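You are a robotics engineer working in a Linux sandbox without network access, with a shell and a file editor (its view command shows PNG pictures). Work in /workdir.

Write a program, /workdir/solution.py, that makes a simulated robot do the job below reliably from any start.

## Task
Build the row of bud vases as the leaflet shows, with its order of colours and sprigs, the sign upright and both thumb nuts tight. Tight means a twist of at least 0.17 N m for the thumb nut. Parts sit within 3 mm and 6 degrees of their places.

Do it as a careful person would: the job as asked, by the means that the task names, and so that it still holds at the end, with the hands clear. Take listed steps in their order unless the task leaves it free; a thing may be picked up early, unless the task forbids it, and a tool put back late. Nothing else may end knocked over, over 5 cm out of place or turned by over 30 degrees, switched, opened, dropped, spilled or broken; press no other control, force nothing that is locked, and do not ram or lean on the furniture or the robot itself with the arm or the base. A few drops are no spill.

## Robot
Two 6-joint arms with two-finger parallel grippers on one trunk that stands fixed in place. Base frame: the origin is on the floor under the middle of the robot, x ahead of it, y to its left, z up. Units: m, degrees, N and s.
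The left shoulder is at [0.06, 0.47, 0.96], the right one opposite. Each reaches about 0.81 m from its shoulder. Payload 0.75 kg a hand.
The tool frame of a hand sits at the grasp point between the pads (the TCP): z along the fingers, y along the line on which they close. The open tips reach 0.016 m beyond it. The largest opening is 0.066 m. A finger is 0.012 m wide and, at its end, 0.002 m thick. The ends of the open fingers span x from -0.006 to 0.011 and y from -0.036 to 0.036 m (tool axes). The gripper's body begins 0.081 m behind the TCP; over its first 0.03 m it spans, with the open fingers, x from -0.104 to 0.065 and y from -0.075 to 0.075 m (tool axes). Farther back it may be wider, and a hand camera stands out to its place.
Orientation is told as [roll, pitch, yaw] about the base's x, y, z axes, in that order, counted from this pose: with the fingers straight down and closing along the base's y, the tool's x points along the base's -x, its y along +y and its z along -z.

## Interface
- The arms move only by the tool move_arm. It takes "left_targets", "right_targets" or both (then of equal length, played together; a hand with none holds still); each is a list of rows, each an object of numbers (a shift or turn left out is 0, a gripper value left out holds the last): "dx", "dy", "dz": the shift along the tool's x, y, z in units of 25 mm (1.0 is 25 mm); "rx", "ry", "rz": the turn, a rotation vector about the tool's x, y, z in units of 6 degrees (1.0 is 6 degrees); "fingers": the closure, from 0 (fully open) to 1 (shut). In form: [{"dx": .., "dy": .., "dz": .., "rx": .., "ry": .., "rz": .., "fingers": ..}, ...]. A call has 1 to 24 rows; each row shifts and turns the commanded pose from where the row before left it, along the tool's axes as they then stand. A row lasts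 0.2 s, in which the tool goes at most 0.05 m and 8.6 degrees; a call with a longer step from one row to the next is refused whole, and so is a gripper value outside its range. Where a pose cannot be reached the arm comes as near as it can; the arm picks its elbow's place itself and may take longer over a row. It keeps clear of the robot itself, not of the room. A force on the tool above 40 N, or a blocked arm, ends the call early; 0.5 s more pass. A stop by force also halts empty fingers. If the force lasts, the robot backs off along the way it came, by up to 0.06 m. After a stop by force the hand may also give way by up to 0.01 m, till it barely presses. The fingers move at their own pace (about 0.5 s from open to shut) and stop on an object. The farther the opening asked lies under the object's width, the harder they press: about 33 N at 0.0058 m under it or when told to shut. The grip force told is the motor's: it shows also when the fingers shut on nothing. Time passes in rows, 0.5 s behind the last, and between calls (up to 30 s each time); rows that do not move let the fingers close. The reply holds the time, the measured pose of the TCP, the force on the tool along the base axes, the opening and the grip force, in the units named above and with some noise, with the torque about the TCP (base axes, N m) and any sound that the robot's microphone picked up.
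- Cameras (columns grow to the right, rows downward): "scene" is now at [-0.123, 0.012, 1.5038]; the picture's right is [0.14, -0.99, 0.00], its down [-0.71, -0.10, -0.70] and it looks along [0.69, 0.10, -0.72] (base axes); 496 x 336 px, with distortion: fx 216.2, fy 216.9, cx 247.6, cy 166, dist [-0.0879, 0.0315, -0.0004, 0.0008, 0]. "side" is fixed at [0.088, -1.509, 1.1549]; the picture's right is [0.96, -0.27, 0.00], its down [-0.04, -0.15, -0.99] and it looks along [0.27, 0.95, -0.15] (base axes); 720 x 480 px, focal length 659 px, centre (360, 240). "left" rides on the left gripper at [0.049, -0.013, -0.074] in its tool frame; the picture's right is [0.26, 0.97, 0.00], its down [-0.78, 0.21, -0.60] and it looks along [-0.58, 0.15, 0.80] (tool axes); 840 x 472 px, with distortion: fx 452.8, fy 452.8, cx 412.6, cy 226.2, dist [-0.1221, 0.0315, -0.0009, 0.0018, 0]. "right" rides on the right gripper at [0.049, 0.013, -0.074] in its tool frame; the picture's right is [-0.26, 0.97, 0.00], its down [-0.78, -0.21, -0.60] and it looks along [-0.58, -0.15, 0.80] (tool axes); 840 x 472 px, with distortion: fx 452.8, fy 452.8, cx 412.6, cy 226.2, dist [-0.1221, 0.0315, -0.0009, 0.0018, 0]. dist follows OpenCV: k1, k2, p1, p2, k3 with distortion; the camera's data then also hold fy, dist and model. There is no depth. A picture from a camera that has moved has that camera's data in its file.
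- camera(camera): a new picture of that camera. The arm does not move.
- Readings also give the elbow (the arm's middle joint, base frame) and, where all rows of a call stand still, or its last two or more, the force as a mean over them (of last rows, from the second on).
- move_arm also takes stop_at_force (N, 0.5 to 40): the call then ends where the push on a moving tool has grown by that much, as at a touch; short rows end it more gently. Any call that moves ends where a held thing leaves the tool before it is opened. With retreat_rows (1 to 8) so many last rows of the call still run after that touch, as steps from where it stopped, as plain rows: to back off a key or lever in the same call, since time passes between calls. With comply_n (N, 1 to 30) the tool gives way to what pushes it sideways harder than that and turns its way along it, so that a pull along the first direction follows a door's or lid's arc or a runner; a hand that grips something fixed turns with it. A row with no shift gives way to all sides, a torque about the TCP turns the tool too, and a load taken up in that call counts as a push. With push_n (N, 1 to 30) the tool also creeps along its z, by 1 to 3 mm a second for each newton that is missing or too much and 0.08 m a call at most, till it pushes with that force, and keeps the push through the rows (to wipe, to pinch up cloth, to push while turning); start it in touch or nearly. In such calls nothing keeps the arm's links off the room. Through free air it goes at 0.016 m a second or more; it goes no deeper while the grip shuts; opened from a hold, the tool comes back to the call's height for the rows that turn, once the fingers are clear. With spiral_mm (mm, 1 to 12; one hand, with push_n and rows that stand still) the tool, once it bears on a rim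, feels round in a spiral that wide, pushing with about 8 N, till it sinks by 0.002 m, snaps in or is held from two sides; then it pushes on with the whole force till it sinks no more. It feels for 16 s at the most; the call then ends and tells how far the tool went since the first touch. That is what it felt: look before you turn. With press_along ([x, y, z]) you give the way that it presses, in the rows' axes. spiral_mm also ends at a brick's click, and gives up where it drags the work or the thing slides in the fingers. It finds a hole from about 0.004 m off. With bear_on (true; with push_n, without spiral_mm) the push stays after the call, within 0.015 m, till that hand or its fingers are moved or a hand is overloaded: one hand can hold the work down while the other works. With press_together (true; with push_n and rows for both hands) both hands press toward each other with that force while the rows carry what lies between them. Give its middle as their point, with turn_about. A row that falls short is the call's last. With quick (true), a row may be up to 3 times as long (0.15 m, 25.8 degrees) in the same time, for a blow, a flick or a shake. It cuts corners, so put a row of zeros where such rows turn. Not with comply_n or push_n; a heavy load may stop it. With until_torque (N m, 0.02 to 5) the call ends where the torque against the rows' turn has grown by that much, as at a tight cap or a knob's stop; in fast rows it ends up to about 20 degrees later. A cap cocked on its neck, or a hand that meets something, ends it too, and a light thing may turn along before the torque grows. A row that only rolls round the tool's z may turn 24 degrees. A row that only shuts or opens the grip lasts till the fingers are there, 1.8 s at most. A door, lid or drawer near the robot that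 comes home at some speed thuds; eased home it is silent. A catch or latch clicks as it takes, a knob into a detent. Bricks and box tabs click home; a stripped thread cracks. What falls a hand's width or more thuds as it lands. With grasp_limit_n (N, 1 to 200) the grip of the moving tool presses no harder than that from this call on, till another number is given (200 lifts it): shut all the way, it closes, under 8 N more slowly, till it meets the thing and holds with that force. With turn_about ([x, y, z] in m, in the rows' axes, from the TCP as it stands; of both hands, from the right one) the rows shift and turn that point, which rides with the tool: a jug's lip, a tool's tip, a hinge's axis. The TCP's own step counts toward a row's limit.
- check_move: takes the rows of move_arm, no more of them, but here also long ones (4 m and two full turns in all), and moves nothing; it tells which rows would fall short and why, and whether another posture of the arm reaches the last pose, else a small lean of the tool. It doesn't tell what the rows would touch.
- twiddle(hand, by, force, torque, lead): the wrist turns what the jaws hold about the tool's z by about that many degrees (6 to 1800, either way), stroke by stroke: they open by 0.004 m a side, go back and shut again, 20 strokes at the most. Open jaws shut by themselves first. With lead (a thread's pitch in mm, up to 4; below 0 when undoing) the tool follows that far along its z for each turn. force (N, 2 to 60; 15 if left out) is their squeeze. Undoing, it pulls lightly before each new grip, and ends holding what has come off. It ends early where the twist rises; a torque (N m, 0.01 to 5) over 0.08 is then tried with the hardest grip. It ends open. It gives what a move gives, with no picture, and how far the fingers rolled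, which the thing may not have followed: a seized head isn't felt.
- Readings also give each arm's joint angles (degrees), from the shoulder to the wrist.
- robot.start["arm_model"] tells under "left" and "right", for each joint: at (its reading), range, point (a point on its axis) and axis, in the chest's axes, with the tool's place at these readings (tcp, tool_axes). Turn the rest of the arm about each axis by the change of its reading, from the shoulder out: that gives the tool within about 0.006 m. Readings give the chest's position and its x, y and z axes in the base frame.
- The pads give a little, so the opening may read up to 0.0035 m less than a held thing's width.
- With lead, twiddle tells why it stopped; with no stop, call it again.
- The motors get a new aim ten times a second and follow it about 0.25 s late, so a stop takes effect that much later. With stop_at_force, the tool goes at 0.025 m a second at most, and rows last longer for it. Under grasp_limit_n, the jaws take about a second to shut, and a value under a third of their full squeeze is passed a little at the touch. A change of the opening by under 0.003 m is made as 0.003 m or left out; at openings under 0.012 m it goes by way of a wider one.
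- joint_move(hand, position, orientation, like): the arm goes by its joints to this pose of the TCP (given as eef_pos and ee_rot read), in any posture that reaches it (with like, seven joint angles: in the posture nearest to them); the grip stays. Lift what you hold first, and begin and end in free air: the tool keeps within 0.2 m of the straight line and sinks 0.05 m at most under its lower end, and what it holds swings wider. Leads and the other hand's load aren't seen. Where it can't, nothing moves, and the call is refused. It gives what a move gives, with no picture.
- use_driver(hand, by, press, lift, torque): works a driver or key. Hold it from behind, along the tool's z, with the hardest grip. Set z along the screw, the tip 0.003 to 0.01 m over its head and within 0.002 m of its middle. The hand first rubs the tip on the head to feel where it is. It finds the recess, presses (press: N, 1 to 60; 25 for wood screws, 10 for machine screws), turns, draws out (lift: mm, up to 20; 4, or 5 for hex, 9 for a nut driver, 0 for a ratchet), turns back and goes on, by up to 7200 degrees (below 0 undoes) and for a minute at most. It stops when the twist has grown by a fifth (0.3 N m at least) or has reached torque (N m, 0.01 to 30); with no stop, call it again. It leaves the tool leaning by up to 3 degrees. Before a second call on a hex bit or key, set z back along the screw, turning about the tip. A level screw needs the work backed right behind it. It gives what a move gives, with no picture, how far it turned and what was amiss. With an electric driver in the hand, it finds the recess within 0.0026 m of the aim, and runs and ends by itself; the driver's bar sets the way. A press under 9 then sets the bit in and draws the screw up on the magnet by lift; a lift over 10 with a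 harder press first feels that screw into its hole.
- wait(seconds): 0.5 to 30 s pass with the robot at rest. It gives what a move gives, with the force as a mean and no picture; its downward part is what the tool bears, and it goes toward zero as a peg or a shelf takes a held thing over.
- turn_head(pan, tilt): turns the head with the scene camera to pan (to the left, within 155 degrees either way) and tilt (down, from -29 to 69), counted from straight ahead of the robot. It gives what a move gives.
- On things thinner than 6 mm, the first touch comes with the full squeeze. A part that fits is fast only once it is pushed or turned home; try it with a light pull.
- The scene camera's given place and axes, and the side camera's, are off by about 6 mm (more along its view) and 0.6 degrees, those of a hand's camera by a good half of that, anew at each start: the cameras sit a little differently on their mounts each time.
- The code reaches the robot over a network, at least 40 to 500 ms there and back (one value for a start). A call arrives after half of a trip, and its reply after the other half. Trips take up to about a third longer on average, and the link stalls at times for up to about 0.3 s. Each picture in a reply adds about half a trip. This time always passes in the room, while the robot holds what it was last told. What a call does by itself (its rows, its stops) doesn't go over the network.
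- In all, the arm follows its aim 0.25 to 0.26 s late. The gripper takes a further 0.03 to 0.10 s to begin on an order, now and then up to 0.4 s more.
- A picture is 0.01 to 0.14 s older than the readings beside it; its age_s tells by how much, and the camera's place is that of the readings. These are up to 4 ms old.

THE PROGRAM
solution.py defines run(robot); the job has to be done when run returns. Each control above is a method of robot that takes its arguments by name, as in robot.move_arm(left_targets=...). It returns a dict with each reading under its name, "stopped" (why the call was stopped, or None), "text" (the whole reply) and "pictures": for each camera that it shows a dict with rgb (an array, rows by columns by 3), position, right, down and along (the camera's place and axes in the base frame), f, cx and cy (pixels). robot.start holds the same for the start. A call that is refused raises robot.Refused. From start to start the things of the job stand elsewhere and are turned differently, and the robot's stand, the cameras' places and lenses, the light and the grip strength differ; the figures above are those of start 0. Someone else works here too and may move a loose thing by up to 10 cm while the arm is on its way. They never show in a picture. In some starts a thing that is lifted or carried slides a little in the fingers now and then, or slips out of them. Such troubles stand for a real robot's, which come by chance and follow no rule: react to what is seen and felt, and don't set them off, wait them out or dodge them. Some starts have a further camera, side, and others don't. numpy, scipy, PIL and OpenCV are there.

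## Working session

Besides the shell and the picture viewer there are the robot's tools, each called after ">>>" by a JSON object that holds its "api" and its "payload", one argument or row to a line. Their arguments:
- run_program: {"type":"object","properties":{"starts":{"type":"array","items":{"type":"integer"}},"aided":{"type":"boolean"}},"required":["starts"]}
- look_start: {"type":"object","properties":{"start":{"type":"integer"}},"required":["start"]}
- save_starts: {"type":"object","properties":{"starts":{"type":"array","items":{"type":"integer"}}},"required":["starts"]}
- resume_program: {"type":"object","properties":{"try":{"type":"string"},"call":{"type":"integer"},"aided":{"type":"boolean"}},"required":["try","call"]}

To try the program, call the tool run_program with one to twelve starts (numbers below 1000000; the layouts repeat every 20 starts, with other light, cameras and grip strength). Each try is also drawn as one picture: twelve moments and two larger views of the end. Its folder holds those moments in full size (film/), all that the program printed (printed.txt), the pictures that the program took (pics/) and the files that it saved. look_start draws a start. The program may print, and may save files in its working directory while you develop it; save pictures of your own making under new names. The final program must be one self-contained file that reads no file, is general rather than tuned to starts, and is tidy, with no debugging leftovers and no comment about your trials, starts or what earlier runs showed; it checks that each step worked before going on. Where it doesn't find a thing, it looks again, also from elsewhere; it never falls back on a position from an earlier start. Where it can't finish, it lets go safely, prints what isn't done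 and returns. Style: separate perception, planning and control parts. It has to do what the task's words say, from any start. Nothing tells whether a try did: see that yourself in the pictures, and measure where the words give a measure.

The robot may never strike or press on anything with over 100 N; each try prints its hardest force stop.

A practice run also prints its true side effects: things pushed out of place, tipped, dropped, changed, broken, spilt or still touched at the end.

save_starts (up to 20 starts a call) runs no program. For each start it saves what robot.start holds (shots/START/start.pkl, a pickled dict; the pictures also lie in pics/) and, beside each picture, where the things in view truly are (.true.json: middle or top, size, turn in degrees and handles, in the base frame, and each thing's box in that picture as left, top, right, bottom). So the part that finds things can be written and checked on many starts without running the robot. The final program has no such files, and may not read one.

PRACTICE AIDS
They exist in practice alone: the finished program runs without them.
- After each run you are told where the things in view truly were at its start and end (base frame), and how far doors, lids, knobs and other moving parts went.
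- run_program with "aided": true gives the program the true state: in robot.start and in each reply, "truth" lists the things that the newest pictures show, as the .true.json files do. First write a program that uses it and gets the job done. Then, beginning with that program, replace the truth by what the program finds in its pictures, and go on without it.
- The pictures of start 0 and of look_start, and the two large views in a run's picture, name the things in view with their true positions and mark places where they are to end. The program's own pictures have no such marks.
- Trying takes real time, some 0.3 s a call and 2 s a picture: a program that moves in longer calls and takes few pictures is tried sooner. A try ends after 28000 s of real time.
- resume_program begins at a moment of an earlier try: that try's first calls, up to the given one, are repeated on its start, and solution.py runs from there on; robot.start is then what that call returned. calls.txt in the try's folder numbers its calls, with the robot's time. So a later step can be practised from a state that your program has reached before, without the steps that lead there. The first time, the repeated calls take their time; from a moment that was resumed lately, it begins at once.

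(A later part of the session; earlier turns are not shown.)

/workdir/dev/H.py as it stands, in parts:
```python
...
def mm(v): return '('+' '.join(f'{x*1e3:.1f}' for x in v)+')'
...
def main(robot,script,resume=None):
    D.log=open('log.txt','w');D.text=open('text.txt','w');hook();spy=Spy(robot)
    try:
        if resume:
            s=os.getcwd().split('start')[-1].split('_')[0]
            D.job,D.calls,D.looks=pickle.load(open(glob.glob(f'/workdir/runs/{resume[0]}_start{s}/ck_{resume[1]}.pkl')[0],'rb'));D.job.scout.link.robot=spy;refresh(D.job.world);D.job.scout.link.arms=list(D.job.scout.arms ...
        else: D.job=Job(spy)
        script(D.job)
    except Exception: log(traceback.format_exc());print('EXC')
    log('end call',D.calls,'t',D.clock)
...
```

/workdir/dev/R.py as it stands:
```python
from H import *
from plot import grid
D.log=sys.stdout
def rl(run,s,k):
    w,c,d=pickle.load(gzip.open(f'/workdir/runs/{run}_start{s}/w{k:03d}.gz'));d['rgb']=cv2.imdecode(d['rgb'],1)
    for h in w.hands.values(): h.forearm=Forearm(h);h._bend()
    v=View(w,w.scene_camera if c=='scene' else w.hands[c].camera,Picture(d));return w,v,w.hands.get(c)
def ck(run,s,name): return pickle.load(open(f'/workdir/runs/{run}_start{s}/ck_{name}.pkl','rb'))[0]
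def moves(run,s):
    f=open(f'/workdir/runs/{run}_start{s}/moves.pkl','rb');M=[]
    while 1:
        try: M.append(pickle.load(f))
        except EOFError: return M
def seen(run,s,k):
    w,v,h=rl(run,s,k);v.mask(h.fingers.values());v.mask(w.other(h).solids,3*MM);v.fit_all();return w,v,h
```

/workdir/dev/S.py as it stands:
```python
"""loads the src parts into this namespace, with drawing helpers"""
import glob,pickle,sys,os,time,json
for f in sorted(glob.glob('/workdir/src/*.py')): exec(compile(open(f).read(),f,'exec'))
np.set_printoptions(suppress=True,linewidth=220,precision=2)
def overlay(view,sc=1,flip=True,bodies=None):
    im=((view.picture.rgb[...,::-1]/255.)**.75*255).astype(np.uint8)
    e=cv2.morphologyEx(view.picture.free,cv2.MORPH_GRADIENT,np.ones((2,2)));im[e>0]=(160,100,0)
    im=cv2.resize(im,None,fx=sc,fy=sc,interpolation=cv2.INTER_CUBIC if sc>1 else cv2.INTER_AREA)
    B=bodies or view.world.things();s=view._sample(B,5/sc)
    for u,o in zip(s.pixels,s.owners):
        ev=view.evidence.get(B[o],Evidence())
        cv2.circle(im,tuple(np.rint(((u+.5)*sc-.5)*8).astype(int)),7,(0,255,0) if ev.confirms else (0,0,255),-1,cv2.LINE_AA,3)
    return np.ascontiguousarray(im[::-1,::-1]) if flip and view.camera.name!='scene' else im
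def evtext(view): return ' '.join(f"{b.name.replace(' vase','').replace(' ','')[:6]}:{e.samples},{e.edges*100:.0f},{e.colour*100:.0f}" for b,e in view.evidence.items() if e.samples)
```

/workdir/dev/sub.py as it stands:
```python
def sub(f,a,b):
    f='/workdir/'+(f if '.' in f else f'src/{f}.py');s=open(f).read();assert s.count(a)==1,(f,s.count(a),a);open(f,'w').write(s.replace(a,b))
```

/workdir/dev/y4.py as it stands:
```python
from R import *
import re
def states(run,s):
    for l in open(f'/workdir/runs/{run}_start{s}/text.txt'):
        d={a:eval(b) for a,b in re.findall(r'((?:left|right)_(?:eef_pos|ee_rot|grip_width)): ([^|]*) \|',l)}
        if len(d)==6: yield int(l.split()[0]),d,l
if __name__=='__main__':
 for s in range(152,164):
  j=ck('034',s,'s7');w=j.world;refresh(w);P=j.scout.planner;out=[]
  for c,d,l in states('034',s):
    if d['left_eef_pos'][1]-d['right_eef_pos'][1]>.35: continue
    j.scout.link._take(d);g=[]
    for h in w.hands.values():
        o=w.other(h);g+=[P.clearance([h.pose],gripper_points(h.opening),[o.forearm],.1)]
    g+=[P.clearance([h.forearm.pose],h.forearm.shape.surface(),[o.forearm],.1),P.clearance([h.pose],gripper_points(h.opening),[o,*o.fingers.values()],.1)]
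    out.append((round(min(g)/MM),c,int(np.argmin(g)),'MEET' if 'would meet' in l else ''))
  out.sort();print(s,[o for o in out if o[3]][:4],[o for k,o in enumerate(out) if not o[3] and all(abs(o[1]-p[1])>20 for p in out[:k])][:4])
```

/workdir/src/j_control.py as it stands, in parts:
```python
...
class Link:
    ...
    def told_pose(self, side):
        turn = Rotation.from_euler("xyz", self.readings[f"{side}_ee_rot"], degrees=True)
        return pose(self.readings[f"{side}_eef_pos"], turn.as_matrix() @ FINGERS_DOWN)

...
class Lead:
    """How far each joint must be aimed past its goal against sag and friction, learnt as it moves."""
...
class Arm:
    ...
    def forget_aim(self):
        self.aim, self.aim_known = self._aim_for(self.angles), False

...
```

```bash
cd /workdir/dev; cat > g7.py <<'E'
from sub import sub
sub('j_control','''        self.robot, self.world, self.readings = robot, world, {}
''','''        self.robot, self.world, self.readings, self.arms = robot, world, {}, []
''')
sub('j_control','''        self.aim = link.told_pose(self.side)
        self.aim_known = False
        self.lead = Lead()
''','''        self.aim, self.aim_known = link.told_pose(self.side), False
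        self.lead = Lead()
        link.arms.append(self)
''')
sub('j_control','''            self.aim, self.aim_known = self._aim_for(self.angles), False
''','''            for arm in self.link.arms:
                arm.forget_aim()
''')
sub('j_control','''            self.aim_known = False
''','''            self.forget_aim()
''')
sub('j_control','''    def _aim_for(''','''    def forget_aim(self):
        self.aim, self.aim_known = self._aim_for(self.angles), False

    def _aim_for(''')
E
python3 g7.py; sed -i 's/refresh(D.job.world)$/refresh(D.job.world);D.job.scout.link.arms=list(D.job.scout.arms.values())/' H.py
cat > knock.py <<'E'
"""knock.py run...: calls in which both hands moved"""
from y4 import *
for run in sys.argv[1:]:
  for d in sorted(glob.glob(f'/workdir/runs/{run}_start*')):
    s=d.split('start')[-1];last=None;out=[]
    for c,x,l in states(run,s):
        p=np.array([x['left_eef_pos'],x['right_eef_pos']]);r=np.array([x['left_ee_rot'],x['right_ee_rot']])
        if last is not None:
            dp=np.linalg.norm(p-last[0],axis=1)/MM;m=dp+np.abs(r-last[1]).max(1)
            if dp[m.argmin()]>1.5 and p[0,1]-p[1,1]<.4: out.append((c,'LR'[m.argmin()],mm((p-last[0])[m.argmin()]),'STOP'*('stopped' in l)))
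        last=p,r
    if out: print(run,s,*out)
E
python3 knock.py 030 034
```

```text
030 120 (251, 'L', '(-0.2 0.8 -2.2)', '') (289, 'L', '(-0.6 0.6 -2.9)', '') (308, 'L', '(0.6 0.2 1.6)', '')
030 121 (243, 'L', '(0.0 1.1 -2.9)', '') (283, 'L', '(-0.2 0.9 -1.8)', '') (305, 'L', '(0.0 -0.8 2.0)', '') (477, 'R', '(0.6 0.8 4.9)', '') (620, 'R', '(-0.1 -0.1 -2.3)', '') (626, 'R', '(0.0 0.4 3.5)', '') (627, 'R', '(-0.2 0.1 1.5)', '') (652, 'R', '(-0.2 0.4 1.6)', '') (671, 'R', '(-0.5 0.1 -3.3)', '') (710, 'R', '(-0.5 -0.4 -1.7)', '') (748, 'R', '(-0.4 -0.2 -2.1)', '') (789, 'R', '(-0.1 -0.2 -2.0)', '') (792, 'L', '(0.3 0.3 -1.8)', '') (841, 'L', '(-0.1 0.3 -2.5)', '')
030 122 (243, 'L', '(-1.0 0.1 -2.5)', '') (284, 'L', '(-1.1 0.3 -1.8)', '') (301, 'L', '(-0.1 -1.3 2.3)', '') (435, 'R', '(-0.5 -0.3 -2.0)', '') (455, 'L', '(6.7 4.1 -0.3)', 'STOP') (461, 'L', '(2.0 1.3 0.1)', 'STOP') (480, 'R', '(0.8 0.2 2.0)', '') (684, 'R', '(-0.3 0.1 -2.0)', '') (707, 'R', '(-0.6 0.0 1.4)', '') (726, 'R', '(-0.5 0.0 -1.6)', '') (767, 'R', '(-0.4 -0.2 -1.5)', '') (806, 'R', '(0.1 -0.3 -2.0)', '') (826, 'R', '(-0.4 0.1 1.6)', '') (848, 'R', '(-0.4 0.2 -1.8)', '') (887, 'L', '(-0.5 0.4 -1.7)', '') (901, 'L', '(0.6 0.0 2.6)', '')
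030 123 (259, 'L', '(-0.4 -0.2 -1.9)', '') (301, 'L', '(-0.6 0.4 -1.7)', '') (321, 'L', '(0.0 -1.2 2.4)', '') (323, 'L', '(-0.1 -1.0 2.0)', '') (464, 'R', '(-0.8 -0.1 -2.2)', '') (691, 'R', '(-0.4 0.1 -2.6)', '') (711, 'R', '(-0.8 -0.2 1.6)', '') (730, 'R', '(-1.2 0.3 -3.1)', '') (765, 'R', '(-0.8 0.0 -1.5)', '') (805, 'R', '(-0.7 0.0 -2.3)', '') (811, 'R', '(-0.3 0.4 2.7)', '') (815, 'R', '(0.4 -0.5 -2.0)', '') (852, 'R', '(-0.9 -0.4 -3.0)', '') (894, 'R', '(-0.6 0.2 -1.6)', '')
030 124 (293, 'L', '(-0.3 0.5 -2.1)', '') (335, 'L', '(-0.1 1.0 -1.9)', '') (437, 'R', '(0.1 -0.8 1.3)', '') (694, 'R', '(-0.1 -0.5 -2.0)', '') (711, 'R', '(-0.6 0.1 1.5)', '') (767, 'R', '(-0.4 0.2 -1.7)', '') (805, 'R', '(-0.6 0.1 -2.1)', '') (840, 'R', '(-0.5 0.1 -1.9)', '')
030 125 (288, 'L', '(-0.3 0.2 -1.5)', '') (300, 'L', '(0.5 0.6 1.4)', '') (324, 'L', '(-0.6 0.5 -1.5)', '') (325, 'L', '(-0.5 0.5 -1.4)', '') (343, 'L', '(-0.2 -0.6 2.0)', '') (476, 'R', '(-0.6 0.1 -1.8)', '') (522, 'R', '(0.8 0.6 2.4)', '') (695, 'R', '(-0.2 -0.1 -2.2)', '') (736, 'R', '(-0.5 -0.4 -2.1)', '') (772, 'R', '(-0.9 -0.2 -1.9)', '') (810, 'R', '(-0.9 0.6 -5.1)', '') (831, 'R', '(-0.5 -0.2 1.5)', '') (852, 'R', '(-0.5 0.2 -1.8)', '')
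030 127 (247, 'L', '(-0.1 0.0 -1.9)', '') (261, 'L', '(0.6 1.4 1.0)', '') (284, 'L', '(-0.2 0.8 -1.6)', '') (297, 'L', '(-0.2 -0.7 2.4)', '') (299, 'L', '(-0.1 -1.0 1.7)', '') (614, 'R', '(0.1 0.2 -2.6)', '') (633, 'R', '(-0.9 0.0 1.5)', '') (682, 'R', '(0.0 -0.3 -2.0)', '') (721, 'R', '(-0.3 -0.5 -1.6)', '') (760, 'R', '(-0.4 -0.3 -2.2)', '') (799, 'R', '(-0.2 -0.4 -1.8)', '') (837, 'R', '(-0.4 0.0 -1.7)', '') (858, 'L', '(0.1 0.7 -1.9)', '')
030 128 (244, 'L', '(-0.3 0.5 -2.4)', '') (301, 'R', '(-0.1 0.8 2.2)', '') (303, 'L', '(-0.1 -1.1 2.1)', '') (844, 'R', '(-0.8 0.2 -4.6)', '') (860, 'R', '(-0.2 -0.4 1.7)', '') (862, 'R', '(-0.7 0.3 1.5)', '') (881, 'R', '(-0.2 -0.1 -1.7)', '') (923, 'R', '(-1.1 0.2 -3.1)', '') (965, 'R', '(-0.5 0.1 -1.7)', '') (1007, 'R', '(-0.6 0.9 -2.1)', '') (1049, 'R', '(-0.5 0.0 -1.6)', '') (1068, 'L', '(-0.2 -0.3 -1.5)', '')
030 129 (240, 'L', '(-0.6 0.2 -1.5)', '') (282, 'L', '(-0.9 0.3 -3.6)', '') (296, 'L', '(-0.1 -0.8 1.5)', '') (298, 'L', '(0.1 -0.5 1.5)', '') (448, 'L', '(6.2 4.7 -0.5)', 'STOP') (457, 'L', '(2.7 1.9 -0.1)', 'STOP') (465, 'L', '(3.2 2.0 0.0)', '') (473, 'R', '(0.6 0.4 2.0)', '') (810, 'R', '(-0.3 0.0 -2.4)', '') (856, 'R', '(-0.1 -0.1 -1.8)', '') (929, 'R', '(-1.0 0.1 -1.8)', '') (930, 'R', '(0.2 -0.3 -1.7)', '') (941, 'L', '(1.5 -0.2 0.7)', '') (971, 'R', '(-0.3 -0.2 -2.1)', '')
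030 130 (237, 'L', '(-0.5 0.2 -3.3)', '') (274, 'L', '(-0.5 0.5 -1.7)', '') (343, 'L', '(0.0 -1.0 2.3)', '') (471, 'R', '(-0.1 -0.5 -1.7)', '') (659, 'R', '(0.8 -1.0 -3.2)', '') (696, 'R', '(-0.1 -0.1 -2.6)', '') (731, 'R', '(-0.8 0.0 -1.9)', '') (767, 'R', '(0.6 -0.7 -3.0)', '') (803, 'R', '(-0.3 -1.5 -3.7)', '') (839, 'R', '(-0.5 -0.2 -1.6)', '') (857, 'L', '(0.0 0.5 -1.7)', '')
030 131 (244, 'L', '(-0.5 0.1 -2.7)', '') (259, 'L', '(1.1 1.1 1.3)', '') (282, 'L', '(-1.3 0.6 -2.9)', '') (298, 'L', '(0.1 -1.3 3.7)', '') (301, 'L', '(0.1 -0.7 2.4)', '')
034 152 (259, 'L', '(-0.3 0.3 -2.4)', '') (299, 'L', '(-0.6 0.6 -1.6)', '') (317, 'L', '(0.3 -0.8 2.6)', '') (512, 'R', '(0.9 0.3 2.2)', '') (689, 'R', '(-0.5 0.2 -1.8)', '') (710, 'R', '(-0.7 0.0 1.4)', '') (729, 'R', '(-0.2 -0.3 -1.9)', '') (804, 'R', '(-0.2 0.3 -2.0)', '') (880, 'R', '(0.0 -0.1 -1.7)', '') (898, 'L', '(0.8 -0.3 2.5)', '')
034 153 (250, 'L', '(-0.2 0.2 -2.0)', '') (286, 'L', '(-0.6 0.5 -1.7)', '') (302, 'L', '(0.1 -1.1 2.4)', '') (428, 'R', '(-0.7 -0.3 -1.6)', '') (439, 'L', '(-1.4 -0.9 -0.3)', '') (447, 'L', '(10.2 6.6 -0.3)', 'STOP') (456, 'L', '(1.4 0.6 0.2)', '') (466, 'L', '(2.6 1.5 -0.2)', '') (474, 'R', '(0.5 0.7 2.2)', '') (643, 'R', '(0.2 -0.2 -2.2)', '') (681, 'R', '(0.1 -0.1 -1.9)', '') (751, 'R', '(0.3 -0.5 -3.1)', '') (787, 'R', '(0.3 -0.3 -1.8)', '') (788, 'R', '(0.0 -0.7 -1.4)', '') (820, 'R', '(0.0 -0.6 -3.4)', '') (837, 'L', '(0.6 0.1 1.7)', '')
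034 154 (267, 'L', '(-0.8 0.0 -1.6)', '') (306, 'L', '(-0.8 0.6 -2.1)', '') (324, 'R', '(0.1 0.7 1.6)', '') (326, 'L', '(0.0 -0.9 2.0)', '') (660, 'R', '(-0.7 0.0 -3.2)', '') (699, 'R', '(-0.1 -0.8 -2.0)', '') (740, 'R', '(-0.2 -0.2 -1.9)', '') (778, 'R', '(-0.4 0.1 -2.4)', '') (819, 'R', '(0.4 -0.7 -1.9)', '') (853, 'R', '(-0.8 -0.1 -1.8)', '')
034 155 (253, 'L', '(-0.4 0.7 -2.3)', '') (295, 'L', '(-0.6 0.1 -1.4)', '') (310, 'L', '(0.1 -0.5 1.5)', '') (312, 'L', '(0.0 -1.5 2.5)', '') (460, 'R', '(-0.8 0.2 -1.5)', '') (508, 'R', '(0.6 0.8 3.5)', '') (766, 'R', '(-0.1 0.2 -2.0)', '') (810, 'L', '(1.5 -0.6 0.0)', '') (838, 'R', '(-0.4 0.1 -2.3)', '') (875, 'R', '(0.2 -0.1 -2.0)', '') (913, 'R', '(-0.4 -0.5 -1.9)', '') (932, 'L', '(0.4 0.0 1.8)', '')
034 156 (252, 'L', '(-0.1 0.2 -2.1)', '') (292, 'L', '(0.0 0.7 -1.5)', '') (334, 'L', '(-0.1 -1.0 2.5)', '') (337, 'L', '(-0.1 -1.0 2.0)', '') (521, 'R', '(0.6 0.9 2.4)', '') (702, 'R', '(-0.3 0.2 -2.1)', '') (736, 'R', '(-0.9 0.3 -2.2)', '') (770, 'R', '(-0.6 0.4 -1.7)', '') (806, 'R', '(-0.2 0.2 -1.9)', '') (842, 'R', '(0.0 -0.2 -1.6)', '')
034 157 (289, 'L', '(-0.8 0.4 -1.6)', '') (307, 'L', '(0.1 -1.2 2.3)', '') (476, 'R', '(0.5 1.2 2.1)', '') (641, 'R', '(-0.1 0.1 -3.1)', '') (665, 'R', '(-0.7 0.2 1.6)', '') (683, 'R', '(-0.1 0.3 -2.3)', '') (720, 'R', '(-0.1 0.1 -2.3)', '')
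034 158 (249, 'L', '(-0.6 0.5 -2.5)', '') (706, 'R', '(-0.4 -0.2 -2.1)', '') (726, 'R', '(-0.6 0.3 1.6)', '') (743, 'R', '(-0.4 -0.1 -1.7)', '') (777, 'R', '(-0.5 -0.1 -1.5)', '') (816, 'R', '(-0.5 0.0 -1.8)', '') (859, 'R', '(-0.2 0.0 -1.5)', '')
034 159 (280, 'L', '(-1.4 0.2 -2.4)', '') (295, 'L', '(0.5 1.0 1.0)', '') (320, 'L', '(-0.6 0.5 -1.6)', '') (474, 'R', '(-0.9 -0.3 -1.3)', '') (483, 'L', '(-0.3 0.1 1.5)', '') (492, 'L', '(4.6 3.0 1.0)', 'STOP') (498, 'L', '(1.4 1.4 -0.1)', 'STOP') (696, 'R', '(-0.2 -1.0 -2.5)', '') (732, 'R', '(-0.5 0.2 -2.2)', '') (776, 'R', '(-0.8 0.4 -2.4)', '') (836, 'R', '(0.0 0.1 1.5)', '') (857, 'R', '(-0.6 0.1 -1.7)', '') (918, 'L', '(0.7 0.5 1.8)', '')
034 160 (235, 'L', '(0.0 0.8 -2.1)', '') (274, 'L', '(-0.2 0.9 -1.8)', '') (293, 'L', '(0.2 -1.3 2.7)', '') (427, 'R', '(-1.0 -0.2 -1.5)', '') (622, 'R', '(0.2 -0.3 -2.3)', '') (663, 'R', '(0.5 -0.9 -2.7)', '') (745, 'L', '(-0.1 1.7 -4.8)', '')
034 161 (278, 'L', '(0.4 1.0 -2.2)', '') (315, 'L', '(-0.3 1.0 -1.7)', '') (331, 'L', '(0.2 -1.2 2.9)', '') (690, 'R', '(-0.1 -0.3 -2.3)', '') (736, 'R', '(-0.3 -0.3 -1.9)', '') (797, 'R', '(0.4 0.0 2.7)', '')
034 162 (294, 'L', '(-0.7 0.0 -2.2)', '') (331, 'L', '(-0.7 0.2 -1.5)', '') (352, 'R', '(-1.0 -0.4 -1.8)', '') (375, 'L', '(-0.1 0.3 -1.9)', '') (558, 'L', '(2.2 1.2 -0.2)', '') (577, 'R', '(0.0 -0.6 2.2)', '') (789, 'R', '(-0.6 0.3 -2.7)', '') (807, 'R', '(-0.6 0.1 1.5)', '') (826, 'R', '(-0.3 0.0 -1.9)', '') (911, 'R', '(0.0 0.2 -2.6)', '') (958, 'R', '(-0.6 0.2 -1.6)', '') (1013, 'L', '(0.6 -0.1 1.4)', '')
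034 163 (237, 'L', '(-0.7 -0.2 -2.2)', '') (252, 'L', '(0.5 0.8 1.2)', '') (277, 'L', '(-0.9 0.1 -1.4)', '') (295, 'L', '(0.2 -0.8 1.8)', '') (297, 'L', '(-0.2 -1.3 2.4)', '') (422, 'R', '(-0.7 -0.3 -2.0)', '') (469, 'R', '(0.5 0.6 2.7)', '') (630, 'R', '(0.3 -0.5 -2.3)', '') (666, 'R', '(-0.4 -0.5 -2.3)', '') (700, 'R', '(-0.4 -0.2 -1.7)', '') (739, 'R', '(-0.4 -0.1 -2.4)', '') (778, 'R', '(0.2 0.3 -1.8)', '') (816, 'R', '(-0.5 0.0 -1.7)', '') (832, 'R', '(1.1 0.4 2.6)', '') (834, 'L', '(1.1 -0.2 1.8)', '')
```

```bash
cd /workdir/dev && python3 - <<'E'
from sub import sub
sub('n_job','''        parking = [partial(self.scout.park, hand) for hand in self.scout.arms]
        for action in (self.handler.recover, self.handler.put_back, *parking):''','''        emptying = [self.handler.recover, self.handler.put_back] * 3
        for action in emptying + [partial(self.scout.park, hand) for hand in self.scout.arms]:''')
E
sed -i 's/dp\[m.argmin()\]>1.5/length((p-last[0])[m.argmin(),:2])>2*MM/' knock.py
cd .. && mkdir -p dev/snap/035 && cp src/*.py dev/snap/035/
```

```text
(no output)
```

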